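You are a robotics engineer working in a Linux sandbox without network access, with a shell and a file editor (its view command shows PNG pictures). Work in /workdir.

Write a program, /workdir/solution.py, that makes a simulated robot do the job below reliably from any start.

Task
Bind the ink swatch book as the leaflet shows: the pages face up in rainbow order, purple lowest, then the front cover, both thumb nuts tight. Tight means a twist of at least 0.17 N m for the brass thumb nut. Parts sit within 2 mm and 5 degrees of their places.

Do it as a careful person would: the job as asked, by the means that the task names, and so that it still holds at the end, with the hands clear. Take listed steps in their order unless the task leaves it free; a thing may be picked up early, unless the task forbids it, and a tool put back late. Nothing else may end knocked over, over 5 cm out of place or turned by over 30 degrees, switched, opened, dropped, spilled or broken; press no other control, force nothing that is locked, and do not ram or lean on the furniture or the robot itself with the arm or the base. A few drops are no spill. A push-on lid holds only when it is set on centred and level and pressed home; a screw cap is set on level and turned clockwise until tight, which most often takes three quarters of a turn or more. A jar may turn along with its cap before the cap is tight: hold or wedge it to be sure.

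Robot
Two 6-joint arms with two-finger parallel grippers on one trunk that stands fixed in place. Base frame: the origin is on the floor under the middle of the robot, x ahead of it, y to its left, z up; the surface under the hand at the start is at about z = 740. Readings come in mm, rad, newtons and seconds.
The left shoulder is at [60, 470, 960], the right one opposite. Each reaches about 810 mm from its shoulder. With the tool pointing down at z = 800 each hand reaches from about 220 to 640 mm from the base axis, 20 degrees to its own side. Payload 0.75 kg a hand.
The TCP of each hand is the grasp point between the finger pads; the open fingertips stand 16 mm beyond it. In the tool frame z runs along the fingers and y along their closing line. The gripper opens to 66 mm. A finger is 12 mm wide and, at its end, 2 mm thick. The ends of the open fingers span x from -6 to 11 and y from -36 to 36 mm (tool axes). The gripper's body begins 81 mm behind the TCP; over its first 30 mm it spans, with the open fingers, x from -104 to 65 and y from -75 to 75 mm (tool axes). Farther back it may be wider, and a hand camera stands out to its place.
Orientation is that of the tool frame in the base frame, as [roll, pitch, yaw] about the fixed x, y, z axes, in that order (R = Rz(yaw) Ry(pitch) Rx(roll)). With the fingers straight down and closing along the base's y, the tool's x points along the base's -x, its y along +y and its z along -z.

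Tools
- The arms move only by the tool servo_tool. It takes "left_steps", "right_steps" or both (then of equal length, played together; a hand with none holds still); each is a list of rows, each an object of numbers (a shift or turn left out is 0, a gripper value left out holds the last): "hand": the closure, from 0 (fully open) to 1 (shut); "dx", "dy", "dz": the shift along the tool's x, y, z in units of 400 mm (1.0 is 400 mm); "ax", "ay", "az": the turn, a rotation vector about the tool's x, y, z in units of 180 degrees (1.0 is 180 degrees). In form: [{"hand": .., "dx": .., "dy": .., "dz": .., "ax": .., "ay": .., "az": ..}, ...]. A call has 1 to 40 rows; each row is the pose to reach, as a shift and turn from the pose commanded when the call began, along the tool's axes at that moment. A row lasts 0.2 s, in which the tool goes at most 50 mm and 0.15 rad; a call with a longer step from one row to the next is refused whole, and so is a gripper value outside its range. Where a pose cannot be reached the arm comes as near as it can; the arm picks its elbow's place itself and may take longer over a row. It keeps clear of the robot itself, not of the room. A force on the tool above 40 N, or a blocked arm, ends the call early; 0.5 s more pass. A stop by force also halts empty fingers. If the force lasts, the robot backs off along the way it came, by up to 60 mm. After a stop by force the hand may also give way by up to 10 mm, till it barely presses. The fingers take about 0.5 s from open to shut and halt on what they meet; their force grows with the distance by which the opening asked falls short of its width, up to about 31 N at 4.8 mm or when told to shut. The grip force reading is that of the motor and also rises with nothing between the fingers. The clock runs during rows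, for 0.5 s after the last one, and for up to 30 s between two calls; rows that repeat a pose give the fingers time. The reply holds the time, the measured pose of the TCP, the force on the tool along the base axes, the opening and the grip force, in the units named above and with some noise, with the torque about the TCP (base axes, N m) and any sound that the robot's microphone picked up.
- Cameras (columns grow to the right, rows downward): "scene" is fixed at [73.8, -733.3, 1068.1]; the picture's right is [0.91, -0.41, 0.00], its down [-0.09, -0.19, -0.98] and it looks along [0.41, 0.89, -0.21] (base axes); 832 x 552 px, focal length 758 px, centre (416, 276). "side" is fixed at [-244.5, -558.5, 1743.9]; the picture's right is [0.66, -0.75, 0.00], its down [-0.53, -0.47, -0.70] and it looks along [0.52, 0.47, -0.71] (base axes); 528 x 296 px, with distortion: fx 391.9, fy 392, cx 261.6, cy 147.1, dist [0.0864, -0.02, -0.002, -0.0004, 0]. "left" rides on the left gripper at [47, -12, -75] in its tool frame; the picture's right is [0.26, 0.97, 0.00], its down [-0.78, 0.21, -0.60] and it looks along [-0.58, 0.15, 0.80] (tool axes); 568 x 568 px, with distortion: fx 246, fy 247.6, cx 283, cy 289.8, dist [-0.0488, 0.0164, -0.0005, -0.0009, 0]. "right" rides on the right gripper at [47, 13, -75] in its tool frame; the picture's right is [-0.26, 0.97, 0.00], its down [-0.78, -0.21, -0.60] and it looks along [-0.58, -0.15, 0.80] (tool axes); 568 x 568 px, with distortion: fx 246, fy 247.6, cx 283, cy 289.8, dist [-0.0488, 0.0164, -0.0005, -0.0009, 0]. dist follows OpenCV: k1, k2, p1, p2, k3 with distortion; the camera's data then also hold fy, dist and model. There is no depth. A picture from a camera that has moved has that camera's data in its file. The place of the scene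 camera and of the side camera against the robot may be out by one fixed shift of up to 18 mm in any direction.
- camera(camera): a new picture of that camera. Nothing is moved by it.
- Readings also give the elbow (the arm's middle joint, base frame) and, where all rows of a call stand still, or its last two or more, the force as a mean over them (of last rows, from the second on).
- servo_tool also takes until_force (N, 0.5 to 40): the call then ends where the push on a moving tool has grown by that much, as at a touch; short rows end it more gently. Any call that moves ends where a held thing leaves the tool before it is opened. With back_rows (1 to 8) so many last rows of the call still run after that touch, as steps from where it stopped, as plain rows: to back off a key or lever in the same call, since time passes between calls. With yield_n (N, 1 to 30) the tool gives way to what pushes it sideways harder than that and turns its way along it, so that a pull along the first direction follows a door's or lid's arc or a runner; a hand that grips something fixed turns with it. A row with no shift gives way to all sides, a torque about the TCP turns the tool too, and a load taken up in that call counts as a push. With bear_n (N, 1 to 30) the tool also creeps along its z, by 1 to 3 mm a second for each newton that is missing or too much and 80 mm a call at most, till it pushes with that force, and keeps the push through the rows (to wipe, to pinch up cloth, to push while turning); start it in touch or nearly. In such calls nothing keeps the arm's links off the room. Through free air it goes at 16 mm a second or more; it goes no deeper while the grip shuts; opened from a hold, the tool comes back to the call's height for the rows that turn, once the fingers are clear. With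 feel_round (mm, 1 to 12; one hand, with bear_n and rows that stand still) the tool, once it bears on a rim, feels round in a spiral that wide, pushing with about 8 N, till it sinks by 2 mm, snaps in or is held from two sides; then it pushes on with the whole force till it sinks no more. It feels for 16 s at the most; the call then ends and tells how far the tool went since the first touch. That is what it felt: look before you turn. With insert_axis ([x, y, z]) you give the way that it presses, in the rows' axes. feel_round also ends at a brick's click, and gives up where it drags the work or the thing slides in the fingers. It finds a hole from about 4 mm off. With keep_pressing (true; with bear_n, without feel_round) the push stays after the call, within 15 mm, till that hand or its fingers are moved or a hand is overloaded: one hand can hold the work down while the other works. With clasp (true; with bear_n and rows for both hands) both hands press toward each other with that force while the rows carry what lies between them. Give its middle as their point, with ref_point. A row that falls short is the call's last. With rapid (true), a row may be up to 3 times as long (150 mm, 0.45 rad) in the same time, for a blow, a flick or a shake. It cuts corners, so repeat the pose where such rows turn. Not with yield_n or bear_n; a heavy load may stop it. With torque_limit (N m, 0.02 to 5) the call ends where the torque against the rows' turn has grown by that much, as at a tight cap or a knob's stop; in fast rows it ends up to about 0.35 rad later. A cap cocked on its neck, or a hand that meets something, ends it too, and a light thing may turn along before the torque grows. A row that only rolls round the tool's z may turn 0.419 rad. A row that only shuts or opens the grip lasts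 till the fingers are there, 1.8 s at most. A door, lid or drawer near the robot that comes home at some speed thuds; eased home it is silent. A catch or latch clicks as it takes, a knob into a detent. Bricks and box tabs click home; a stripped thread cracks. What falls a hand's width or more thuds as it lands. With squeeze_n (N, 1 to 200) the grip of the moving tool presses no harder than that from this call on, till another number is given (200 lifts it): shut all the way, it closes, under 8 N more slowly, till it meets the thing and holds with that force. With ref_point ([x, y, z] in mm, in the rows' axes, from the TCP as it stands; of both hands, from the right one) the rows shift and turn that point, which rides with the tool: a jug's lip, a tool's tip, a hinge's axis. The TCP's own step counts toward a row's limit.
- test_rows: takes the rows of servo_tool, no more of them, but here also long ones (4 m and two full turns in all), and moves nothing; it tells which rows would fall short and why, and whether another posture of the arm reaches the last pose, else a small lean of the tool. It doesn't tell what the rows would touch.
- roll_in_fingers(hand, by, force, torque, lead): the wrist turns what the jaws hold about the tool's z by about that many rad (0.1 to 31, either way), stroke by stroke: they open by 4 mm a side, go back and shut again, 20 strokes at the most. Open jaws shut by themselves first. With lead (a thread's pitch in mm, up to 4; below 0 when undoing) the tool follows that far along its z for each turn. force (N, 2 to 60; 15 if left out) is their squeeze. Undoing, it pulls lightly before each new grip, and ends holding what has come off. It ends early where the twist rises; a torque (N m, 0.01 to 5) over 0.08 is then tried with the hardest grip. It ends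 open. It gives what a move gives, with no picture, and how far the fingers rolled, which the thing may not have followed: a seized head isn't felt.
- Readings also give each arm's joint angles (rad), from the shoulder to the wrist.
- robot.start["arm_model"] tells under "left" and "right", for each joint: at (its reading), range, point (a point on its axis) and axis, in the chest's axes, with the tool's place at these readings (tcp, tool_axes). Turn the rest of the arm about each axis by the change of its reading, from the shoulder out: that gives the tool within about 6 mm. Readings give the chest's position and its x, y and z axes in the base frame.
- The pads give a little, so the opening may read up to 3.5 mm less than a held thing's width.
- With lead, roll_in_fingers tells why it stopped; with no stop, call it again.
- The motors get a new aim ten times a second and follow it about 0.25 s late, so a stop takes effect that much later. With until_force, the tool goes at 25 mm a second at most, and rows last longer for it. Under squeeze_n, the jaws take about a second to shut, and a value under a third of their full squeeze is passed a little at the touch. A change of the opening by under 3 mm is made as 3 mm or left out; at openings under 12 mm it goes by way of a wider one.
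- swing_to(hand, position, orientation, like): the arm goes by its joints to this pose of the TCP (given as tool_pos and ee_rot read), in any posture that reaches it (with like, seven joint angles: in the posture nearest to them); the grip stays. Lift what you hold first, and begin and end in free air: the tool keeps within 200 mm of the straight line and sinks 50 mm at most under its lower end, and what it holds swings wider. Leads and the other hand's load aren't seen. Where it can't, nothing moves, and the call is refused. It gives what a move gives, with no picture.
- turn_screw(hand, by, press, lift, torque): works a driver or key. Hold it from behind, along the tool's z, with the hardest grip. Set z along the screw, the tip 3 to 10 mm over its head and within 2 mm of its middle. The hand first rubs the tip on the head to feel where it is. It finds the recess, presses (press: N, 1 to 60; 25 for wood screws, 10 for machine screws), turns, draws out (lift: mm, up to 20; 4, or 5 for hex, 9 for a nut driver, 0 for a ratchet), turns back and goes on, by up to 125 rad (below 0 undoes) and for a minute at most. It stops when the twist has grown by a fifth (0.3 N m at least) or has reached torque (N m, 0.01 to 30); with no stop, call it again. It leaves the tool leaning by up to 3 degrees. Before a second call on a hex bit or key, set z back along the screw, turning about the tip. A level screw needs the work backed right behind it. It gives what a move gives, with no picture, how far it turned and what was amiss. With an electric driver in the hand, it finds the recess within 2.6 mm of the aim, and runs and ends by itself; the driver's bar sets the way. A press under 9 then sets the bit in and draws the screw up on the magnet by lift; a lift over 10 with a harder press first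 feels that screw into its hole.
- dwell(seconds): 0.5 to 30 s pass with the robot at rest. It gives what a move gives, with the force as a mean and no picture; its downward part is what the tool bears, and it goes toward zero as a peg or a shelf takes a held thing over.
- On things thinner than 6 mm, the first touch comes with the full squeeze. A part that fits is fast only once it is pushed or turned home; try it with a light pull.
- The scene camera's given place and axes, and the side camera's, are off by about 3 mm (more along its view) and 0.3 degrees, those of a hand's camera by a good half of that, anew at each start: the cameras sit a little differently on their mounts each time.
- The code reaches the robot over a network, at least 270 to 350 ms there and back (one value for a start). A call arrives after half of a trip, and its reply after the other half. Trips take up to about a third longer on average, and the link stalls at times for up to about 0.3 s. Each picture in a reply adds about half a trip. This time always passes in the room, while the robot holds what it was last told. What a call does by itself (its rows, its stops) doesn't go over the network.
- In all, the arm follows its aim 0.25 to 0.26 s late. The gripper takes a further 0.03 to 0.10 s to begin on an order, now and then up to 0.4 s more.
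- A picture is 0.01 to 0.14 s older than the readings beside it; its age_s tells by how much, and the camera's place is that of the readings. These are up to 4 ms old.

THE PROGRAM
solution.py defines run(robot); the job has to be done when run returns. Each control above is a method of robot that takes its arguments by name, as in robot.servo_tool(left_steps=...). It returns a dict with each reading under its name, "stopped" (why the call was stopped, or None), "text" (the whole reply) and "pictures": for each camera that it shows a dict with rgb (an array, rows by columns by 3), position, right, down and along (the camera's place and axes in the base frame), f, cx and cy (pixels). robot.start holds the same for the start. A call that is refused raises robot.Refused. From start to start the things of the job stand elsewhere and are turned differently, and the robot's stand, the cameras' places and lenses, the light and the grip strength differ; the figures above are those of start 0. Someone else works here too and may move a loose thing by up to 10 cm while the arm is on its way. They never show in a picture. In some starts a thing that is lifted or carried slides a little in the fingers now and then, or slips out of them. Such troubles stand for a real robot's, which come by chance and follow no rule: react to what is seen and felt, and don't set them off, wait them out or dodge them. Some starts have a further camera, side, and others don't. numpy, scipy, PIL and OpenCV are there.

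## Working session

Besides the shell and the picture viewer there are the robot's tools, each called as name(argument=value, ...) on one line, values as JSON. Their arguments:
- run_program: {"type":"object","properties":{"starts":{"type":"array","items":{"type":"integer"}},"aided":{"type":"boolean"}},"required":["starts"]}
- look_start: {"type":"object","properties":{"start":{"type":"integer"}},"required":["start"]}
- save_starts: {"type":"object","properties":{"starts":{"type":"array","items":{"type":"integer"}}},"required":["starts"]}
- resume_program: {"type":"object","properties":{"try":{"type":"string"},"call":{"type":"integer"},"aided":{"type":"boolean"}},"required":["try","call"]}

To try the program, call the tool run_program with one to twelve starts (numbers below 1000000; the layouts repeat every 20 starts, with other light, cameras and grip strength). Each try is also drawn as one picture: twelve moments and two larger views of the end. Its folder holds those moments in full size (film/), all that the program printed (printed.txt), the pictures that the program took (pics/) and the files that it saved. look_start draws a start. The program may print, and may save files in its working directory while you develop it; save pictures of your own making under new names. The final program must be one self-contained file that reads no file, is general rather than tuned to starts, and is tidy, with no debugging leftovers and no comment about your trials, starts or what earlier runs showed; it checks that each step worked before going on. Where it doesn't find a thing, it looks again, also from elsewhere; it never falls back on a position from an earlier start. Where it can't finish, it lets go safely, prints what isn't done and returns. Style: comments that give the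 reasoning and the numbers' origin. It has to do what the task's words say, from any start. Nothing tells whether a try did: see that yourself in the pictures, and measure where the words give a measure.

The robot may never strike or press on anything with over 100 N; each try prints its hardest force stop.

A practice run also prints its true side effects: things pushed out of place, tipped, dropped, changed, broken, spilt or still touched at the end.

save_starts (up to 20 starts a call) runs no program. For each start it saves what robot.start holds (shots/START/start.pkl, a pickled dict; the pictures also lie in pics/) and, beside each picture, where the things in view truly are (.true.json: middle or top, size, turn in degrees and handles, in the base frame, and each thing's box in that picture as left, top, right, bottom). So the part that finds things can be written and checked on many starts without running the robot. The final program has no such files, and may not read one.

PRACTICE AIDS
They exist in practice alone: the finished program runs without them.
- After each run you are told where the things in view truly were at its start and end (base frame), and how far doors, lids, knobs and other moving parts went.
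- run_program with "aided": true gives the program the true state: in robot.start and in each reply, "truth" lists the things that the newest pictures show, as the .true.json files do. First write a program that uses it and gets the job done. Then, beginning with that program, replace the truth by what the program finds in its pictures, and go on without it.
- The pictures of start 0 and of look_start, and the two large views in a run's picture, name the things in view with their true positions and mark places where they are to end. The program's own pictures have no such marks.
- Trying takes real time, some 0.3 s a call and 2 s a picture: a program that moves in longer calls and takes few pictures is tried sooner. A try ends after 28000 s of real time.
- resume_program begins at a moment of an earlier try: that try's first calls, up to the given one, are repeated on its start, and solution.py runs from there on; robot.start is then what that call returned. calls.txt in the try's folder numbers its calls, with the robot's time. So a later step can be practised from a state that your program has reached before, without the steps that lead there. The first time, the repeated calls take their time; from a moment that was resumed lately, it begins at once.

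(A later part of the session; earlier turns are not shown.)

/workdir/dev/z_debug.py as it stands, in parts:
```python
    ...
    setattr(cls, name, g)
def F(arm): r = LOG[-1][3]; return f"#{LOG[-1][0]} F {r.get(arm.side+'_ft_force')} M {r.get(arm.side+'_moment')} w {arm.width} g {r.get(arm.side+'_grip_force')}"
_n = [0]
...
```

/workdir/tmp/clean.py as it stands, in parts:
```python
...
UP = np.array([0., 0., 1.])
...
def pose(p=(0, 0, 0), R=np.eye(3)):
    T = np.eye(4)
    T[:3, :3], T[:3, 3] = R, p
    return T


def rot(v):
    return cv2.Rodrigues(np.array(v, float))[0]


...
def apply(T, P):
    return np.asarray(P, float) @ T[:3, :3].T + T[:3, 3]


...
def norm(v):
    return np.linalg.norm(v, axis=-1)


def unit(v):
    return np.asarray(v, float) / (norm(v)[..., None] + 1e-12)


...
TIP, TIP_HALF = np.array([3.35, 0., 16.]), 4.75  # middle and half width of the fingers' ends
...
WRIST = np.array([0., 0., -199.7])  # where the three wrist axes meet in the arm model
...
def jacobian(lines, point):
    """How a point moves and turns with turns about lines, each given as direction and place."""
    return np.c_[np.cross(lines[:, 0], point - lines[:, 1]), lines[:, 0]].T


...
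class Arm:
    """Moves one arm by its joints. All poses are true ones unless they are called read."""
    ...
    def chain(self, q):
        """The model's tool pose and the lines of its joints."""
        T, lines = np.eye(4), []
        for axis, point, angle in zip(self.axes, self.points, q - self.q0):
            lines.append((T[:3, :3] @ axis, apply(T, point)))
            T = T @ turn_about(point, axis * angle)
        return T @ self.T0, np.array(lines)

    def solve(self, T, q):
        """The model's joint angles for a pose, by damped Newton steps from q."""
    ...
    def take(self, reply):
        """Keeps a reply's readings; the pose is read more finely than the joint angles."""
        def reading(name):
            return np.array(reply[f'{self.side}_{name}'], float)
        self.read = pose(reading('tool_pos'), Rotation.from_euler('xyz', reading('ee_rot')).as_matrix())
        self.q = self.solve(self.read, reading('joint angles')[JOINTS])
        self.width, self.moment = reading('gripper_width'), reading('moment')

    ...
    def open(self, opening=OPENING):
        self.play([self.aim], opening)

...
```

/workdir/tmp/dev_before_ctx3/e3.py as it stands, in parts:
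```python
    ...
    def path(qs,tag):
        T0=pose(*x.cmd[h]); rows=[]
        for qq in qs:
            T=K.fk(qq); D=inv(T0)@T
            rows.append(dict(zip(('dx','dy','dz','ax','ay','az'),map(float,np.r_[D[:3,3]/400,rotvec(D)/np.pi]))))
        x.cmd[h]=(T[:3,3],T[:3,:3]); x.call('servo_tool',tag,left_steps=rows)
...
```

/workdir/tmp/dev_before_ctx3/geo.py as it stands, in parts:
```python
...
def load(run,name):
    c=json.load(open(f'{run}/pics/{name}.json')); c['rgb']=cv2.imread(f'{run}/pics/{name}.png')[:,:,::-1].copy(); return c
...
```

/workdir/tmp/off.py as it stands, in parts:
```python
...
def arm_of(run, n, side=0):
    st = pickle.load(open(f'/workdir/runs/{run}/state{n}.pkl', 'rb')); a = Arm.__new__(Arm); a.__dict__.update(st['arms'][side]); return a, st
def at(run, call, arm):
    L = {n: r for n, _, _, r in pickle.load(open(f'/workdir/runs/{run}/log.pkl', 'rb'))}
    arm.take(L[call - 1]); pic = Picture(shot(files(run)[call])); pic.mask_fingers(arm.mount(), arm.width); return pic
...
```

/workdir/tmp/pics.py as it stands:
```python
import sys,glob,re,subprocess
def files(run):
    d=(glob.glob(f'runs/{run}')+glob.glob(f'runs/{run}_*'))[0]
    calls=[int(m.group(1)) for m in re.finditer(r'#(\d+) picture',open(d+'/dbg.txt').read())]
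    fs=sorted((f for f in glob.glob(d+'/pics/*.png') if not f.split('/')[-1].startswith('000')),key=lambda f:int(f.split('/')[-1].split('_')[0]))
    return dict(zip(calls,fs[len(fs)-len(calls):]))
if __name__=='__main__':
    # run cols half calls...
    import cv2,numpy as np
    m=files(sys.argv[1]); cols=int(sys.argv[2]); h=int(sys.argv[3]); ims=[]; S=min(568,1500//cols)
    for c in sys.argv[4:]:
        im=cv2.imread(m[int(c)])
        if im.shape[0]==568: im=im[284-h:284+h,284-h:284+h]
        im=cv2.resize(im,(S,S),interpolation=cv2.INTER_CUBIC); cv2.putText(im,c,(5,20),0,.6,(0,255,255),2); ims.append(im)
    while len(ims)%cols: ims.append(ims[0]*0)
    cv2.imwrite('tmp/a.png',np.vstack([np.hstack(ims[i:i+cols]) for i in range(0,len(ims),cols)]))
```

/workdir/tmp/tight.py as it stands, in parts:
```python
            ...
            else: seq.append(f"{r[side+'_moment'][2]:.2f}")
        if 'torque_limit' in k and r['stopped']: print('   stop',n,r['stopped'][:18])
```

View /workdir/tmp/b.png

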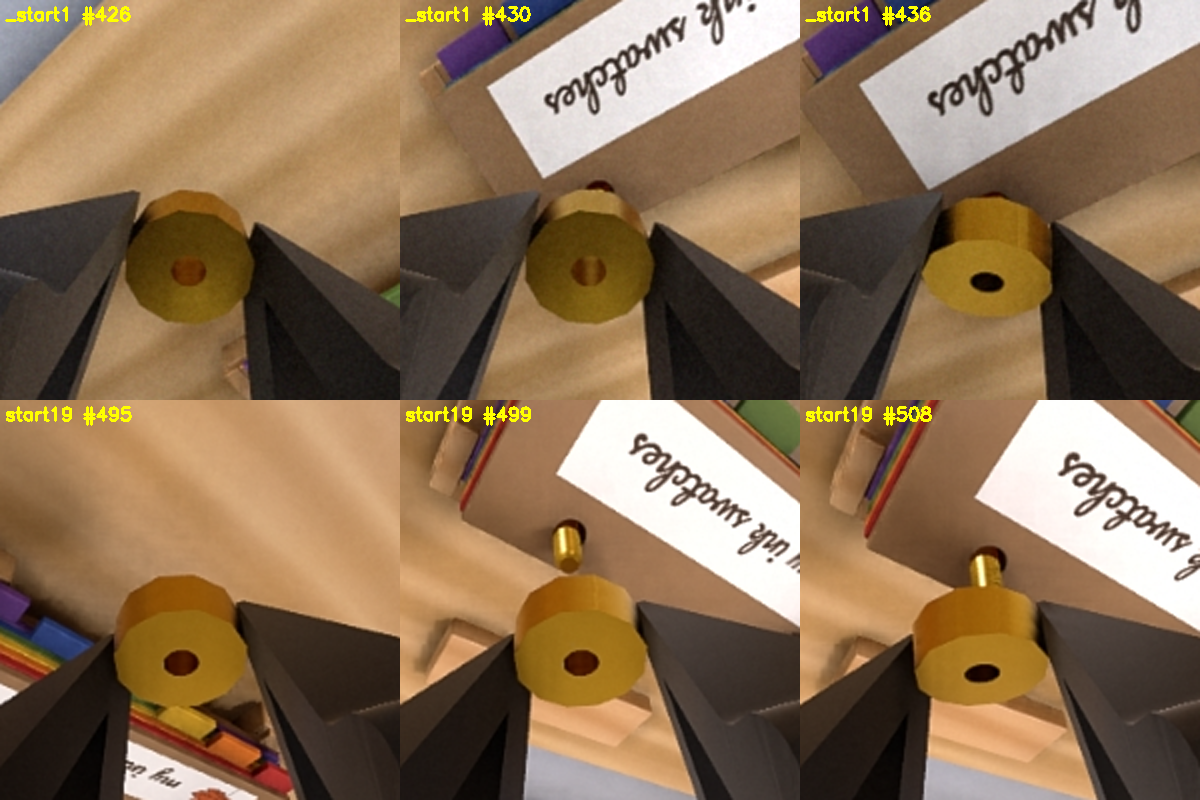

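View /workdir/tmp/a.png

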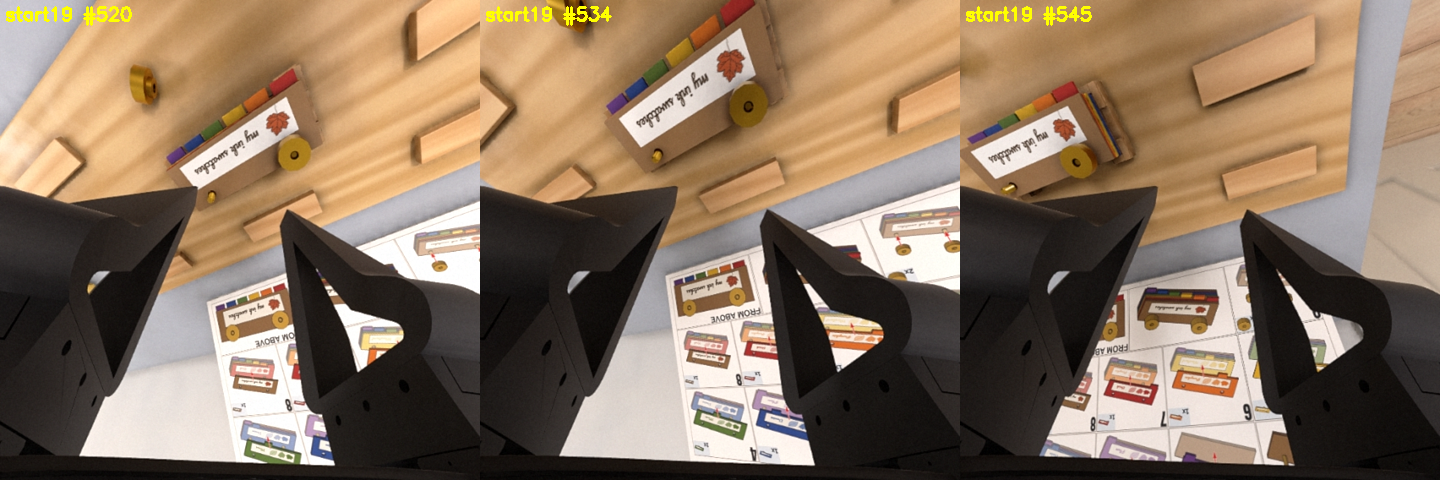

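```bash
cd /workdir && awk '/BIND orange/{f=1} /BIND cover/{f=0} f' runs/011_start2/dbg.txt | grep -v 'picture\|CHECK' | cut -c1-215
```

```text
[ 282.9] BIND orange [511.88 -54.08 768.41] yaw -0.5 tilt [0. 0.] book [425.74 134.93 768.96] yaw -0.4 tilt [0. 0.]
[ 282.9]   plan right [-1. -8. 12.  0.] relay [336.43 -54.35 766.51] yaw -0.6 tilt [0. 0.]
[ 294.3]   approach right [511.81 -62.13 803.24] x 1 miss [ 0.02  1.12  6.73  0.2  -0.24  0.06] lag [-1.41 10.4   1.86  0.43 -6.63 -1.53] #131 F [1.3, 1.4, 0.6] M [-0.06, 0.08, 0.04] w 66.1 g 0.0
[ 295.6]     saw cover(0.93,[-0.4 -0.4  1. ]) orange(0.96,[ 0. -0.  0.]) | marks 12
[ 299.0]   approach right [514.56 -60.02 785.52] x 1 miss [-0.3  -0.02 -1.2  -0.16  0.33 -0.01] lag [ -1.32   6.48   7.84  -0.01 -11.76  -2.31] #134 F [-2.5, -1.4, 1.4] M [-0.04, 0.06, 0.03] w 66.1 g 0.0
[ 300.2]   lower 2.8 went [ 0.11  0.2  -2.62  0.1   0.06  0.14] #135 F [-2.5, -0.9, -0.8] M [-0.06, 0.08, 0.03] w 66.1 g 0.0
[ 302.4]   shut went [ 0.5   0.11 -2.38  0.13 -0.06 -0.28] #136 F [-1.2, -1.0, 2.9] M [-0.01, -0.01, 0.0] w 47.3 g 10.1
[ 305.9]     saw cover(0.80,[0.2 0.  0.6]) | marks 12
[ 305.9]   held [517.49 -51.45 814.29] yaw -0.9 tilt [-0.37 -0.36] slip [ 0.13  0.3   2.07  0.04 -0.69  0.21]
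[ 313.0]   approach right [336.31 -62.69 798.29] x 1 miss [ 1.78  0.48  1.    0.33 -0.38 -0.16] lag [ 0.19  8.81  6.57  1.16 -3.9  -3.16] #141 F [-0.4, -0.6, 1.4] M [-0.08, 0.07, 0.05] w 47.3 g 10.4
[ 323.4]   approach right [336.31 -62.69 782.29] x 3 miss [ 0.26 -0.02  0.69  0.13 -0.12 -0.06] lag [-1.87 13.43  2.42  1.14 -2.91 -4.49] #144 F [0.8, 0.8, 0.3] M [-0.06, 0.05, 0.06] w 47.3 g 9.8
[ 324.8]   lower 4.7 went [-0.09 -1.39 -4.81 -0.06  0.07  0.03] #145 F [-1.1, -0.4, 2.3] M [-0.03, 0.03, 0.04] w 47.3 g 10.6
[ 326.0]   open went [-0.29 -0.12 -1.02 -0.    0.11  0.02] #146 F [0.2, -0.2, 0.7] M [-0.04, 0.01, 0.02] w 66.1 g 0.1
[ 329.4]     saw orange(0.99,[ 0.  -0.   0.1]) yellow(0.88,[-1.8 -1.8  2. ]) | marks 13
[ 329.4] BIND orange [339.04 -53.39 766.96] yaw -0.6 tilt [0. 0.] book [428.06 136.86 770.03] yaw -0.0 tilt [0. 0.]
[ 329.4]   plan left [1. 8. 3. 0.] relay False
[ 341.7]   approach left [339.1  -47.9  800.86] x 1 miss [-1.09  2.59 -4.18  0.57 -0.38 -0.15] lag [ -3.21  15.81 -16.23  14.07   5.57  -3.5 ] #152 F [-2.0, 3.3, 0.4] M [0.02, 0.06, -0.02] w 66.1 g 0.0
[ 343.0]     saw orange(0.97,[ 0.1 -0.   0.1]) | marks 13
[ 346.3]   approach left [338.77 -49.13 782.09] x 1 miss [ 0.71 -0.28 -0.95  0.05  0.18  0.07] lag [ -2.41  12.06 -10.38  12.89   2.28  -3.14] #155 F [-3.1, 5.4, 0.2] M [-0.03, -0.11, -0.02] w 66.1 g 0.2
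[ 347.7]   lower 3.1 went [ 0.42 -0.07 -4.63  0.17  0.12 -0.  ] #156 F [-3.8, 6.4, 2.0] M [-0.02, 0.0, 0.04] w 66.1 g 0.1
[ 350.0]   shut went [ 0.48 -0.5  -0.1  -0.12 -0.01  0.11] #157 F [-1.0, 3.3, 2.5] M [0.05, 0.02, -0.03] w 47.3 g 10.0
[ 353.3]     saw  | marks 13
[ 353.3]   held [340.91 -54.8  809.72] yaw -1.2 tilt [ 0.22 -0.88] slip [ 0.15  0.77  1.52 -0.16 -1.4  -0.26]
[ 361.6]   approach left [427.96 141.08 829.35] x 1 miss [ 2.87 -3.37  5.84 -0.62 -0.2   0.23] lag [-1.36 13.7   8.05  6.57 -8.12 -4.03] #162 F [0.9, -0.3, 1.4] M [0.08, 0.08, -0.06] w 47.3 g 10.9
[ 363.0]     saw  | marks 13
[ 363.0]   held [430.7  133.07 821.63] yaw 0.3 tilt [1.94 1.17] slip [-0.01 -0.01 -2.72  2.5   1.35  0.12]
[ 381.7]   approach left [427.68 141.67 821.35] x 5 miss [ 1.59 -1.1   2.3  -0.36 -0.27 -0.  ] lag [-1.41 16.5   3.3   6.58 -5.99 -2.87] #169 F [0.9, -0.3, 1.8] M [0.05, 0.09, -0.02] w 47.3 g 10.8
[ 385.3]   lower 12.2 went [  1.22  -0.56 -13.56  -0.36  -0.25  -0.18] #171 F [-1.0, 0.2, 5.8] M [0.08, 0.0, -0.05] w 47.0 g 9.7
[ 386.6]     saw  | marks 13
[ 386.6]   held [428.7 135.5 798.3] yaw -0.6 tilt [  0.42 -19.49] slip [  0.19  -0.26   7.36   0.92 -19.35  -0.43]
[ 391.5]   approach left [430.6  142.02 824.22] x 1 miss [ 0.05 -1.62 -1.85  0.12  0.21  0.06] lag [ -3.67   7.15  13.97   5.71 -10.47  -7.32] #174 F [0.4, -0.5, 1.9] M [0.04, 0.07, -0.03] w 43.8 g 10.9
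[ 392.9]     saw  | marks 13
[ 392.9]   held [429.16 135.13 816.67] yaw 0.0 tilt [0.09 0.05] slip [-0.01  0.03 -0.    0.02 -0.27  0.03]
[ 412.9] RECOVER <run_path>.Trouble: the left arm stays 3.6 mm off its aim
[ 419.4]   approach left [339.97 -48.81 792.25] x 1 miss [ 1.27 -0.98 -2.1   0.13 -0.41  0.05] lag [ -1.86  -5.06  23.45   9.   -13.34  -6.47] #183 F [-4.3, 5.5, 0.8] M [-0.09, -0.04, 0.03] w 43.8 g 10.5
[ 430.8]   approach left [339.97 -48.81 781.58] x 3 miss [-0.4  -0.38  1.16  0.06  0.26  0.27] lag [ -1.57  -0.62  13.39  10.45 -11.21  -6.95] #186 F [-3.5, 4.4, 1.5] M [0.06, 0.06, 0.0] w 43.8 g 10.4
[ 433.7]   lower 5.2 went [ 0.91 -0.55 -5.56 -0.15 -0.18 -0.03] #188 F [-5.4, 7.4, 3.6] M [0.11, -0.01, 0.01] w 43.8 g 9.8
[ 434.9]   open went [-2.5  -2.75  3.42 -0.37  0.13 -0.02] #189 F [-5.6, 4.4, 8.2] M [0.14, -0.02, 0.03] w 64.7 g 0.0
[ 436.1]   open went [ 0.21 -0.11 -0.08  0.   -0.06  0.01] #190 F [-4.4, 3.4, 7.0] M [0.11, -0.04, 0.0] w 64.7 g 0.1
[ 436.1] BIND orange False book [427.87 136.39 768.95] yaw -0.1 tilt [0. 0.]
[ 445.8]     saw orange(0.98,[-0.   0.   0.1]) cover(0.98,[-5.5 -5.4  5.7]) yellow(0.94,[-1.1 -1.3  2.1]) | marks 14
[ 445.8]   plan left [1. 0. 6. 0.] relay False
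[ 454.1]     saw yellow(0.92,[-0.   0.   0.1]) | marks 14
[ 459.0]     saw red(0.99,[-0.7 -0.7  0.8]) yellow(0.93,[ 0.2 -0.1 -0.2]) cover(0.96,[-0.2 -0.2 -0. ]) | marks 14
[ 466.5]   approach left [336.9  -57.57 800.23] x 1 miss [-0.38 -0.81  3.06 -0.42 -0.26 -0.03] lag [-2.93  9.78  2.79 10.85 -2.34 -7.44] #203 F [0.7, -0.9, 1.7] M [0.08, 0.05, 0.02] w 65.8 g 0.0
[ 467.8]     saw orange(0.95,[0. 0. 0.]) | marks 14
[ 475.2]   approach left [336.96 -57.56 782.12] x 2 miss [ 0.55 -0.03 -1.37 -0.11 -0.12 -0.28] lag [-2.12  7.41 -0.15 11.63 -2.91 -1.83] #207 F [0.0, -1.3, 1.3] M [0.09, 0.03, -0.01] w 65.8 g 0.0
[ 476.4]   lower 2.6 went [-0.07  0.43 -2.33  0.16  0.13  0.05] #208 F [-2.8, 3.7, 0.4] M [0.08, 0.05, -0.01] w 65.8 g 0.0
[ 478.6]   shut went [ 0.61  0.03 -1.23 -0.01  0.11  0.1 ] #209 F [-1.7, 4.2, 1.5] M [0.02, -0.04, 0.0] w 47.3 g 9.9
[ 482.1]     saw  | marks 14
[ 482.1]   held [337.95 -56.31 810.56] yaw 3.0 tilt [0.38 0.14] slip [ 0.22 -0.35  0.82 -0.13 -0.33 -0.02]
[ 490.4]   approach left [428.03 134.85 830.1 ] x 1 miss [ 0.76 -2.48  3.34 -0.41 -0.27 -0.01] lag [-3.95 10.91  5.53  8.99 -3.88 -2.38] #214 F [0.1, 0.2, 1.6] M [0.06, 0.13, -0.03] w 47.3 g 10.0
[ 491.8]     saw cover(0.98,[ 1.2  0.2 -1.4]) | marks 14
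[ 491.8]   held [428.84 133.87 821.16] yaw 0.0 tilt [-0.32  0.46] slip [ 0.02  0.04 -0.28 -0.02  0.71 -0.02]
[ 510.9]   approach left [427.78 134.81 819.7 ] x 5 miss [-1.17  1.34 -1.2   0.09 -0.02 -0.14] lag [-2.74 17.25 -2.05 10.69  1.06 -3.11] #221 F [0.7, -0.7, 0.4] M [0.09, 0.06, 0.02] w 47.3 g 10.2
[ 512.5]   lower 8.4 went [ 0.52 -0.17 -7.59 -0.09 -0.04  0.05] #222 F [0.8, -0.4, 1.0] M [0.05, 0.05, -0.02] w 47.3 g 9.9
[ 514.0]     saw  | marks 14
[ 514.0]   held [427.25 137.58 798.59] yaw -0.2 tilt [0.01 0.09] slip [ 0.   -0.01 -0.07  0.01  0.03 -0.01]
[ 516.5]   lower 11.3 went [  0.03  -0.14 -11.85   0.11   0.26   0.18] #225 F [-0.4, -0.1, 1.0] M [0.07, 0.04, -0.04] w 47.3 g 10.3
[ 517.9]   open went [-0.59  0.36 -2.27  0.1   0.29 -0.03] #226 F [-2.6, 0.9, 0.3] M [-0.01, -0.07, -0.02] w 66.1 g 0.0
[ 521.2]     saw orange(0.94,[0. 0. 0.]) | marks 15
[ 521.2] BIND orange [429.25 137.47 784.05] yaw -0.2 tilt [0. 0.] book [428.11 136.18 768.5 ] yaw -0.1 tilt [0. 0.]
[ 521.2] BIND red [429.14 326.21 766.32] yaw -0.2 tilt [0. 0.] book [428.11 136.18 768.5 ] yaw -0.1 tilt [0. 0.]
[ 521.2]   plan left [1. 0. 0. 0.] relay False
[ 527.2]   approach left [429.13 322.86 799.82] x 1 miss [ 0.09 -2.31  0.93 -0.37  0.44  0.16] lag [-3.57 14.87  6.53 -1.39 -9.92  1.4 ] #231 F [-0.1, -0.3, 2.1] M [0.02, 0.09, -0.02] w 66.1 g 0.0
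[ 528.6]     saw cover(1.00,[-1.   2.   0.7]) orange(0.95,[ 0.1 -0.5  0.2]) red(0.98,[0. 0. 0.]) | marks 15
[ 535.8]   approach left [428.87 323.18 781.85] x 2 miss [ 0.62  0.26  1.15  0.05 -0.13  0.33] lag [-4.68 15.    7.75 -3.04 -5.1   1.2 ] #235 F [-0.1, -0.5, 1.5] M [0.03, 0.07, 0.0] w 66.1 g 0.0
[ 537.2]   lower 5.1 went [-0.63  0.2  -4.81 -0.05  0.01  0.07] #236 F [0.3, -0.2, 0.8] M [0.06, 0.1, -0.03] w 66.1 g 0.1
[ 539.7]   shut went [ 0.08  0.7  -1.31 -0.1   0.02 -0.3 ] #237 F [1.7, 0.1, 7.3] M [0.13, 0.2, -0.03] w 47.3 g 10.1
[ 543.1]     saw cover(1.00,[-0.8  2.5  0.3]) orange(0.97,[ 0.1  0.2 -0. ]) | marks 15
[ 543.1]   held [430.26 328.74 812.53] yaw -0.2 tilt [-0.   -0.35] slip [ 0.2  -1.16  1.1  -0.01 -0.62 -0.21]
[ 546.4]    #241 servo_tool ['stopped in row 8 (left hand): the held thing left the tool; the commanded pose is now the measured one']
[ 546.4] RECOVER <run_path>.Trouble: the left arm stopped: stopped in row 8 (left hand): the held thing left the tool; the commanded pose is now the measured one
[ 550.7]   approach left [428.79 324.35 797.75] x 1 miss [-0.39  2.7  -0.5   0.28  0.25  0.11] lag [-0.19 14.18  6.83  1.18 -9.24  0.77] #243 F [-0.1, 0.1, 1.6] M [0.04, 0.07, -0.04] w 0.0 g 21.2
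[ 568.7]   approach left [428.79 324.35 783.38] x 5 miss [ 0.66 -1.03 -0.63 -0.05 -0.01 -0.02] lag [-1.3  13.76  4.07  2.62 -7.28 -0.87] #248 F [0.5, -0.6, 1.3] M [0.04, 0.07, -0.01] w 0.0 g 21.4
[ 571.5]   lower 3.4 went [ 0.85 -0.22 -0.54 -0.22 -0.4  -0.02] #250 F [-4.4, 1.6, 17.2] M [0.15, 0.18, 0.0] w 0.0 g 21.5
[ 572.6]    #251 servo_tool ['stops so far: 1, the hardest at 40 N', 'stopped in row 1 (left hand): the force on the tool passed its limit at 40 N (the readings are from after the stop); the commanded pose is now th
[ 572.6]   open went [-0.17 -0.31 -4.29  0.2   0.09 -0.31] #251 F [3.1, -0.9, 1.8] M [-0.03, -0.19, -0.06] w 45.2 g 1.4
[ 573.9]    #252 servo_tool ['stops so far: 1, the hardest at 40 N']
[ 573.9]   open went [ 0.2   0.32  0.7  -0.01 -0.01  0.29] #252 F [2.1, 0.0, -1.3] M [0.01, -0.06, -0.05] w 66.1 g 0.0
[ 573.9] BIND red False book [427.79 136.34 768.69] yaw -0.0 tilt [0. 0.]
[ 578.5]    #253 servo_tool ['stops so far: 1, the hardest at 40 N']
[ 579.8]    #254 dwell ['stops so far: 1, the hardest at 40 N']
[ 579.8]     saw red(1.00,[-0. -0.  0.]) | marks 16
[ 579.8]   plan left [1. 0. 0. 0.] relay False
[ 583.0]    #256 servo_tool ['stops so far: 1, the hardest at 40 N']
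[ 584.3]    #257 dwell ['stops so far: 1, the hardest at 40 N']
[ 584.3]     saw orange(0.93,[0.  0.1 0.3]) | marks 16
[ 588.0]    #259 servo_tool ['stops so far: 1, the hardest at 40 N']
[ 589.3]    #260 dwell ['stops so far: 1, the hardest at 40 N']
[ 589.3]     saw orange(0.94,[0.  0.1 0.1]) red(1.00,[-0.6 -1.2  1.4]) cover(0.96,[-0.2  0.1 -0. ]) | marks 16
[ 594.2]    #262 servo_tool ['stops so far: 1, the hardest at 40 N']
[ 596.8]    #263 servo_tool ['stops so far: 1, the hardest at 40 N']
[ 596.8]   approach left [441.63 326.4  800.12] x 1 miss [ 0.78 -0.27  4.32 -0.3  -0.49  0.35] lag [-0.21 26.06  0.92 -0.01 -6.59 -4.19] #263 F [0.3, -0.2, 1.4] M [0.06, 0.1, -0.04] w 66.1 g 0.0
[ 598.1]    #264 dwell ['stops so far: 1, the hardest at 40 N']
[ 598.1]     saw cover(0.99,[-0.8  1.4  0.8]) red(0.98,[ 0. -0.  0.]) orange(0.93,[ 0.1 -0.8  0.4]) | marks 16
[ 601.5]    #266 servo_tool ['stops so far: 1, the hardest at 40 N']
[ 601.5]   approach left [441.76 326.47 782.08] x 1 miss [-0.52 -0.23  0.81  0.12 -0.02 -0.08] lag [-1.22 27.4   0.29  1.51 -7.48 -5.56] #266 F [0.4, -0.7, 1.7] M [0.04, 0.1, 0.0] w 66.1 g 0.1
[ 602.9]    #267 servo_tool ['stops so far: 1, the hardest at 40 N']
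[ 602.9]   lower 4.8 went [-0.29  0.35 -5.42  0.08  0.19 -0.09] #267 F [0.6, 0.1, 1.0] M [0.03, 0.08, -0.03] w 66.1 g 0.0
[ 605.1]    #268 servo_tool ['stops so far: 1, the hardest at 40 N']
[ 605.1]   shut went [-1.48  0.03 -1.32 -0.3   0.33  0.15] #268 F [-1.9, 0.6, 8.2] M [0.05, 0.04, -0.04] w 47.6 g 9.9
[ 607.2]    #269 servo_tool ['stops so far: 1, the hardest at 40 N']
[ 608.5]    #270 dwell ['stops so far: 1, the hardest at 40 N']
[ 608.5]     saw cover(1.00,[ 0.6  0.3 -0.6]) orange(0.95,[ 0.7 -0.5 -0.3]) | marks 16
[ 608.5]   held [439.44 329.25 812.7 ] yaw -0.2 tilt [-0.03  2.17] slip [ 0.26  0.03  1.94  0.13  1.24 -0.02]
[ 612.9]    #272 servo_tool ['stops so far: 1, the hardest at 40 N']
[ 615.6]    #273 servo_tool ['stops so far: 1, the hardest at 40 N']
[ 615.6]   approach left [427.32 133.17 828.12] x 1 miss [ 2.59  0.78 -2.42  0.18 -0.08  0.12] lag [ 2.12 18.46  7.73  5.14 -7.15 -5.95] #273 F [1.0, -0.6, 1.4] M [0.05, 0.11, 0.0] w 47.3 g 9.9
[ 616.9]    #274 dwell ['stops so far: 1, the hardest at 40 N']
[ 616.9]     saw  | marks 16
[ 616.9]   held [430.1  137.59 815.64] yaw 0.1 tilt [ 0.3  -0.04] slip [ 0.01  0.05 -0.03  0.01  0.03  0.  ]
[ 621.7]    #276 servo_tool ['stops so far: 1, the hardest at 40 N']
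[ 625.5]    #277 servo_tool ['stops so far: 1, the hardest at 40 N']
[ 629.3]    #278 servo_tool ['stops so far: 1, the hardest at 40 N']
[ 633.1]    #279 servo_tool ['stops so far: 1, the hardest at 40 N']
[ 637.0]    #280 servo_tool ['stops so far: 1, the hardest at 40 N']
[ 637.0]   approach left [427.31 133.12 817.65] x 5 miss [-0.66 -0.28 -0.55  0.12  0.2   0.14] lag [  0.18  17.13  10.83   4.7  -14.97 -13.31] #280 F [0.2, -0.6, 1.4] M [0.04, 0.07, 0.0] w 47.3 g 10.3
[ 638.7]    #281 servo_tool ['stops so far: 1, the hardest at 40 N']
[ 638.7]   lower 9.0 went [ 0.47  0.69 -8.53  0.04 -0.19 -0.2 ] #281 F [1.1, -0.9, 1.1] M [0.05, 0.06, -0.03] w 47.3 g 10.3
[ 640.0]    #282 dwell ['stops so far: 1, the hardest at 40 N']
[ 640.0]     saw  | marks 16
[ 640.0]   held [427.52 137.16 798.57] yaw -0.1 tilt [ 0.27 -0.02] slip [ 0.01 -0.   -0.02  0.04 -0.04  0.  ]
[ 642.2]    #284 servo_tool ['stops so far: 1, the hardest at 40 N']
[ 642.2]   lower 6.7 went [ 0.16  0.16 -6.9  -0.03  0.02  0.05] #284 F [0.7, -0.6, 2.1] M [0.08, 0.08, -0.01] w 47.3 g 10.1
[ 643.2]    #285 servo_tool ['stops so far: 1, the hardest at 40 N']
[ 643.2]   open went [-0.3   0.38 -1.29 -0.   -0.05 -0.08] #285 F [0.0, -0.6, 1.3] M [0.07, 0.06, 0.0] w 66.1 g 0.0
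[ 645.3]    #286 servo_tool ['stops so far: 1, the hardest at 40 N']
[ 646.6]    #287 dwell ['stops so far: 1, the hardest at 40 N']
[ 646.6]     saw red(0.94,[-0. -0.  0.]) | marks 17
[ 646.6] BIND red [427.8  137.42 786.95] yaw -0.1 tilt [0. 0.] book [427.76 136.54 768.54] yaw -0.1 tilt [0. 0.]
```

```bash
cd /workdir && cat > tmp/aims.py <<'EOF'
exec(open('/workdir/tmp/off.py').read())
def replay(run):
    """yields (n,name,k,r,side,aim,q) with commanded joints"""
    sts=sorted(glob.glob(f'/workdir/runs/{run}/state*.pkl'),key=lambda f:int(f.split('state')[1][:-4])); n0=int(sts[0].split('state')[1][:-4])
    arms={s:arm_of(run,n0,i)[0] for i,s in enumerate(('left','right'))}
    T={s:a.chain(a.aim)[0] for s,a in arms.items()}; aim={s:a.aim for s,a in arms.items()}
    for n,name,k,r in pickle.load(open(f'/workdir/runs/{run}/log.pkl','rb')):
        if n<=n0 or name!='servo_tool': continue
        s=[x for x in k if x.endswith('_steps')][0][:-6]; a=arms[s]; a.take(r); row=k[s+'_steps'][-1]
        if r['stopped']: aim[s]=a.q; T[s]=a.chain(a.q)[0]
        else:
            T[s]=T[s]@pose(np.array([row['dx'],row['dy'],row['dz']])*400,rot(np.array([row['ax'],row['ay'],row['az']])*np.pi)); aim[s]=a.solve(T[s],a.q)
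        yield n,k,r,a,aim[s]
if __name__=='__main__':
    lo,hi=int(sys.argv[2]),int(sys.argv[3])
    for n,k,r,a,aim in replay(sys.argv[1]):
        if lo<=n<=hi: print(n,len(k[a.side+'_steps']),'q',a.q,'aim-q',((aim-a.q)*1e3).round(1),'pos',a.read[:3,3],'d %.0f'%norm(apply(a.read,WRIST)-a.points[1]),'F',r[a.side+'_ft_force'])
        if n>hi: break
EOF
python3 tmp/aims.py 011_start2 161 223 | cut -c1-200
```

```text
161 15 q [ 0.68  0.63  1.4   0.14  1.17 -0.85] aim-q [ -4.3 -35.5  13.4   8.5  -6.2  -7.8] pos [420.  145.3 837.6] d 500 F [4.0, -4.0, -1.8]
162 15 q [ 0.68  0.63  1.41  0.16  1.12 -0.86] aim-q [-1.4 13.7  8.1  6.6 -8.1 -4. ] pos [424.4 141.8 835.3] d 497 F [0.9, -0.3, 1.4]
165 9 q [ 0.67  0.61  1.49  0.17  1.02 -0.89] aim-q [-1.5 15.1  8.7 10.2 -7.4 -3. ] pos [422.4 146.1 822.1] d 483 F [1.6, -0.5, 0.9]
166 15 q [ 0.67  0.62  1.49  0.18  1.02 -0.89] aim-q [-3.3 12.1  8.8  9.5 -4.8 -5.3] pos [421.5 145.2 820.3] d 483 F [-0.6, 0.1, 1.0]
167 15 q [ 0.67  0.61  1.49  0.18  1.02 -0.89] aim-q [ 0.4 12.9  6.5  1.9 -5.  -0.8] pos [421.5 146.3 820.8] d 483 F [0.5, -0.5, 1.5]
168 15 q [ 0.67  0.61  1.5   0.17  1.02 -0.89] aim-q [-2.5 14.  -0.3  8.8 -7.3 -5.2] pos [419.1 147.7 819.6] d 482 F [-1.3, 1.0, 0.9]
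169 15 q [ 0.67  0.61  1.49  0.18  1.02 -0.89] aim-q [-1.4 16.5  3.3  6.6 -6.  -2.9] pos [423.3 144.9 823.6] d 484 F [0.9, -0.3, 1.8]
170 6 q [ 0.67  0.62  1.49  0.18  0.99 -0.9 ] aim-q [ -0.8  25.8   4.3   6.4 -10.3  -0.4] pos [424.2 144.6 816.2] d 483 F [-2.1, 1.5, 9.3]
171 3 q [ 0.67  0.63  1.5   0.19  0.98 -0.9 ] aim-q [ 0.3 22.6  4.6  3.6 -6.5  3.6] pos [424.7 144.5 810. ] d 482 F [-1.0, 0.2, 5.8]
174 17 q [ 0.58  0.81  1.16  0.38  1.44 -0.98] aim-q [ -3.7   7.2  14.    5.7 -10.5  -7.3] pos [425.8 141.5 827.8] d 536 F [0.4, -0.5, 1.9]
177 15 q [ 0.58  0.82  1.18  0.38  1.41 -1.  ] aim-q [-0.7 10.   7.   5.8 -4.3  0.5] pos [426.4 144.4 818.6] d 534 F [-0.9, 0.5, 1.3]
178 15 q [ 0.58  0.82  1.17  0.39  1.43 -0.99] aim-q [-2.1  7.9 12.  -0.5 -8.5 -0.8] pos [425.2 141.1 819.9] d 535 F [0.2, 0.6, 1.3]
179 15 q [ 0.58  0.81  1.18  0.37  1.42 -0.99] aim-q [-1.7 15.2  8.1  6.7 -9.1 -6.5] pos [426.3 144.5 821.4] d 534 F [0.2, 0.3, 1.1]
180 15 q [ 0.58  0.82  1.17  0.38  1.42 -1.  ] aim-q [-2.6 11.1 10.2  2.8 -5.9 -5.1] pos [425.8 141.6 817.7] d 535 F [0.8, 0.2, 0.9]
181 15 q [ 0.58  0.82  1.18  0.38  1.43 -1.  ] aim-q [ -0.4   7.1   4.3   1.8 -10.1  -1.6] pos [423.8 145.3 816.2] d 534 F [-2.6, 1.7, 0.3]
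182 15 q [ 0.93  1.15  0.49  0.42  1.6  -0.57] aim-q [  0.2 -12.6  40.8  12.3 -22.6 -12. ] pos [340.9 -44.1 827.7] d 599 F [-4.3, 5.9, 0.2]
183 9 q [ 0.93  1.18  0.53  0.43  1.53 -0.59] aim-q [ -1.9  -5.1  23.5   9.  -13.3  -6.5] pos [338.9 -45.2 796.9] d 597 F [-4.3, 5.5, 0.8]
184 15 q [ 0.93  1.17  0.56  0.44  1.5  -0.61] aim-q [ -2.3   2.4  18.2  10.6 -13.4  -6.2] pos [337.7 -44.4 791.2] d 596 F [-0.8, -0.4, 1.1]
185 15 q [ 0.93  1.18  0.57  0.43  1.5  -0.61] aim-q [-1.7  0.6  9.5 12.  -7.7 -3.5] pos [337.5 -43.1 786.1] d 595 F [-1.7, 0.3, 0.8]
186 15 q [ 0.93  1.18  0.55  0.44  1.51 -0.6 ] aim-q [ -1.5  -1.8  17.3   8.9 -14.7 -10.4] pos [337.3 -44.8 789.7] d 596 F [-3.5, 4.4, 1.5]
187 3 q [ 0.93  1.19  0.55  0.44  1.5  -0.6 ] aim-q [ -1.5   3.4  19.9  10.5 -12.2  -7.7] pos [338.7 -46.3 788.1] d 596 F [1.4, -1.1, 1.3]
188 3 q [ 0.93  1.19  0.55  0.44  1.5  -0.6 ] aim-q [ -1.1   1.1  22.8  10.2 -19.1 -11.3] pos [338.2 -45.4 784.1] d 596 F [-5.4, 7.4, 3.6]
189 1 q [ 0.94  1.19  0.55  0.45  1.5  -0.6 ] aim-q [ -5.4   5.1  25.3   4.4 -20.2 -15. ] pos [335.8 -48.1 787.6] d 597 F [-5.6, 4.4, 8.2]
190 1 q [ 0.94  1.19  0.54  0.44  1.5  -0.6 ] aim-q [ -5.4   4.1  27.2   5.2 -20.5 -15.6] pos [336.  -48.2 787.5] d 597 F [-4.4, 3.4, 7.0]
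191 20 q [ 0.22 -0.15  2.1   0.1   1.25  0.01] aim-q [ -2.2 -12.3   8.3  -9.8  -3.2  15.7] pos [332.  391.6 957.7] d 352 F [2.6, 0.8, 0.0]
192 13 q [ 0.96  0.56  1.33  0.05  1.29 -0.01] aim-q [  0.9  25.  -21.1  -3.8   2.   -1.2] pos [332.8 -65.5 889.6] d 511 F [-1.9, -4.4, -0.7]
195 11 q [ 0.22 -0.15  2.1   0.06  1.24 -0.02] aim-q [  3.5 -12.3   7.6 -14.9  -6.1  13.9] pos [ 332.9 -396.8  955.7] d 351 F [2.6, 0.6, -0.7]
196 11 q [0.7  0.59 1.39 0.09 1.2  0.03] aim-q [  2.4  22.1 -23.6   1.    4.1  -1.7] pos [418.4 144.8 857.7] d 500 F [-3.2, 2.8, 0.3]
199 10 q [0.71 0.6  1.38 0.08 1.2  0.83] aim-q [-1.2 12.9 -7.7  7.   1.8 -1.6] pos [420.7 142.  857.4] d 503 F [-3.6, 3.6, -0.8]
202 16 q [ 1.04  0.97  0.79  0.12  1.32 -0.44] aim-q [ 3.4  4.3  3.2 15.3 -1.1  1.8] pos [338.4 -49.1 827.7] d 579 F [-2.5, 3.2, -0.5]
203 9 q [ 1.04  0.99  0.83  0.14  1.26 -0.44] aim-q [-2.9  9.8  2.8 10.9 -2.3 -7.4] pos [333.3 -51.4 804.6] d 576 F [0.7, -0.9, 1.7]
206 9 q [ 1.04  1.03  0.83  0.14  1.24 -0.45] aim-q [-2.4  8.   1.2 11.5 -6.  -4.8] pos [333.2 -49.2 781.9] d 576 F [-1.5, 2.2, 1.7]
207 15 q [ 1.04  1.03  0.83  0.14  1.23 -0.45] aim-q [-1.8  6.9 -1.5 11.7  0.2  1.1] pos [334.2 -50.7 782.1] d 576 F [0.0, -1.3, 1.3]
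208 2 q [ 1.04  1.03  0.83  0.14  1.23 -0.45] aim-q [-1.3  5.9  1.6 11.2 -5.5  0.6] pos [334.1 -50.3 779.8] d 576 F [-2.8, 3.7, 0.4]
209 2 q [ 1.04  1.04  0.82  0.14  1.23 -0.45] aim-q [ 0.1  1.8  5.6  9.3 -6.1  0.7] pos [334.7 -50.3 778.6] d 576 F [-1.7, 4.2, 1.5]
210 6 q [ 1.04  0.99  0.76  0.14  1.34 -0.43] aim-q [ -3.5 -41.5   5.6  12.6  -7.8  -5.2] pos [333.9 -50.5 822.5] d 581 F [0.5, 0.5, -1.9]
213 15 q [ 0.67  0.6   1.44  0.17  1.1  -0.87] aim-q [ -0.8 -28.1   2.3  10.9  -1.7  -7.4] pos [420.3 142.2 839. ] d 492 F [3.4, -4.0, -1.1]
214 15 q [ 0.68  0.61  1.46  0.19  1.05 -0.89] aim-q [-4.  10.9  5.5  9.  -3.9 -2.4] pos [422.7 136.9 833.7] d 489 F [0.1, 0.2, 1.6]
217 9 q [ 0.68  0.61  1.49  0.18  1.   -0.88] aim-q [-4.  19.3 -1.9 11.6  0.4 -8.8] pos [421.6 140.3 822. ] d 484 F [0.5, -0.9, 1.6]
218 15 q [ 0.68  0.62  1.47  0.19  1.02 -0.89] aim-q [-1.  13.  10.7  4.7 -9.9 -2.4] pos [423.1 139.  821.4] d 487 F [1.4, -0.7, 1.9]
219 15 q [ 0.68  0.62  1.49  0.18  1.   -0.88] aim-q [-2.8 18.5  0.6 10.1 -1.7 -6.3] pos [420.9 140.5 819.8] d 483 F [0.6, 0.0, 1.0]
220 15 q [ 0.68  0.62  1.48  0.18  1.01 -0.88] aim-q [-3.6 13.6  8.8 11.6 -3.6 -6.4] pos [422.6 138.8 819.6] d 486 F [0.4, 1.1, 0.6]
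221 15 q [ 0.68  0.62  1.49  0.18  1.   -0.89] aim-q [-2.7 17.2 -2.1 10.7  1.1 -3.1] pos [420.6 140.9 818.7] d 483 F [0.7, -0.7, 0.4]
222 4 q [ 0.68  0.63  1.49  0.18  0.98 -0.89] aim-q [-2.  18.  -0.5  9.9  0.2 -2.8] pos [421.2 140.8 811.1] d 483 F [0.8, -0.4, 1.0]
```

```bash
cd /workdir && cat > tmp/aims.py <<'EOF'
exec(open('/workdir/tmp/off.py').read())
def replay(run):
    class Rb: start=pickle.load(open(f'/workdir/shots/{int(run.split("start")[1])%20}/start.pkl','rb'))
    sts=sorted(glob.glob(f'/workdir/runs/{run}/state*.pkl'),key=lambda f:int(f.split('state')[1][:-4]))
    if sts:
        n0=int(sts[0].split('state')[1][:-4]); arms={s:arm_of(run,n0,i)[0] for i,s in enumerate(('left','right'))}
    else: n0=0; arms={s:Arm(Rb,s) for s in ('left','right')}
    T={s:a.chain(a.aim)[0] for s,a in arms.items()}; aim={s:a.aim for s,a in arms.items()}
    for n,name,k,r in pickle.load(open(f'/workdir/runs/{run}/log.pkl','rb')):
        if n<=n0 or name!='servo_tool': continue
        s=[x for x in k if x.endswith('_steps')][0][:-6]; a=arms[s]; a.take(r); row=k[s+'_steps'][-1]
        if r['stopped']: aim[s]=a.q; T[s]=a.chain(a.q)[0]
        else:
            T[s]=T[s]@pose(np.array([row['dx'],row['dy'],row['dz']])*400,rot(np.array([row['ax'],row['ay'],row['az']])*np.pi)); aim[s]=a.solve(T[s],a.q)
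        yield n,k,r,a,aim[s]
if __name__=='__main__':
    lo,hi=int(sys.argv[2]),int(sys.argv[3])
    for n,k,r,a,aim in replay(sys.argv[1]):
        if lo<=n<=hi: print(n,len(k[a.side+'_steps']),'q',a.q,'aim-q',((aim-a.q)*1e3).round(1),'pos',a.read[:3,3],'d %.0f'%norm(apply(a.read,WRIST)-a.points[1]),'F',r[a.side+'_ft_force'])
        if n>hi: break
EOF
cat > tmp/t3.py <<'EOF'
import sys; sys.path.insert(0,'tmp')
from aims import *
for run in sys.argv[1:]:
    prev=None; D=[]
    for n,k,r,a,aim in replay(run):
        rows=k[a.side+'_steps']
        cur=(n,a.q.copy(),aim.copy(),len(rows)) if len(rows)>=9 and 'hand' not in rows[0] and 'torque_limit' not in k else None
        if prev and cur and n==prev[0]+1 and np.abs(a.q-prev[1]).max()<0.06 and prev[3]<=16:
            J=jacobian(a.chain(a.q)[1],apply(a.read,TIP))[:3]; rad=unit((a.read[:3,3]-a.points[1])*(1,1,0)); B=np.array([rad,np.cross(UP,rad),UP])
            D.append(np.r_[norm(apply(a.read,WRIST)-a.points[1]),B@J@((aim-a.q)-(prev[2]-prev[1])),B@J@(aim-prev[2]),((aim-a.q)-(prev[2]-prev[1]))*1e3])
        prev=cur
    D=np.array(D)
    for lo,hi in((0,560),(560,585),(585,620)):
        S=D[(D[:,0]>lo)&(D[:,0]<=hi)]
        if len(S)>3: print(run,lo,hi,len(S),'sd lag (rad,tan,z)',S[:,1:4].std(0)/1.414,'joints',(S[:,7:].std(0)/1.414).round(1),'slope',np.array([np.polyfit(S[:,4+i],S[:,1+i],1)[0] for i in range(3)]))
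EOF
python3 tmp/t3.py 008_start1 009_start1 011_start{1,2,3,4,5,7,18,19}
```

```text
Traceback (most recent call last):
  File "/workdir/tmp/t3.py", line 5, in <module>
    for n,k,r,a,aim in replay(run):
                       ~~~~~~^^^^^
  File "/workdir/tmp/aims.py", line 9, in replay
    for n,name,k,r in pickle.load(open(f'/workdir/runs/{run}/log.pkl','rb')):
                                  ~~~~^^^^^^^^^^^^^^^^^^^^^^^^^^^^^^^^^^^^^
FileNotFoundError: [Errno 2] No such file or directory: '/workdir/runs/008_start1/log.pkl'
```

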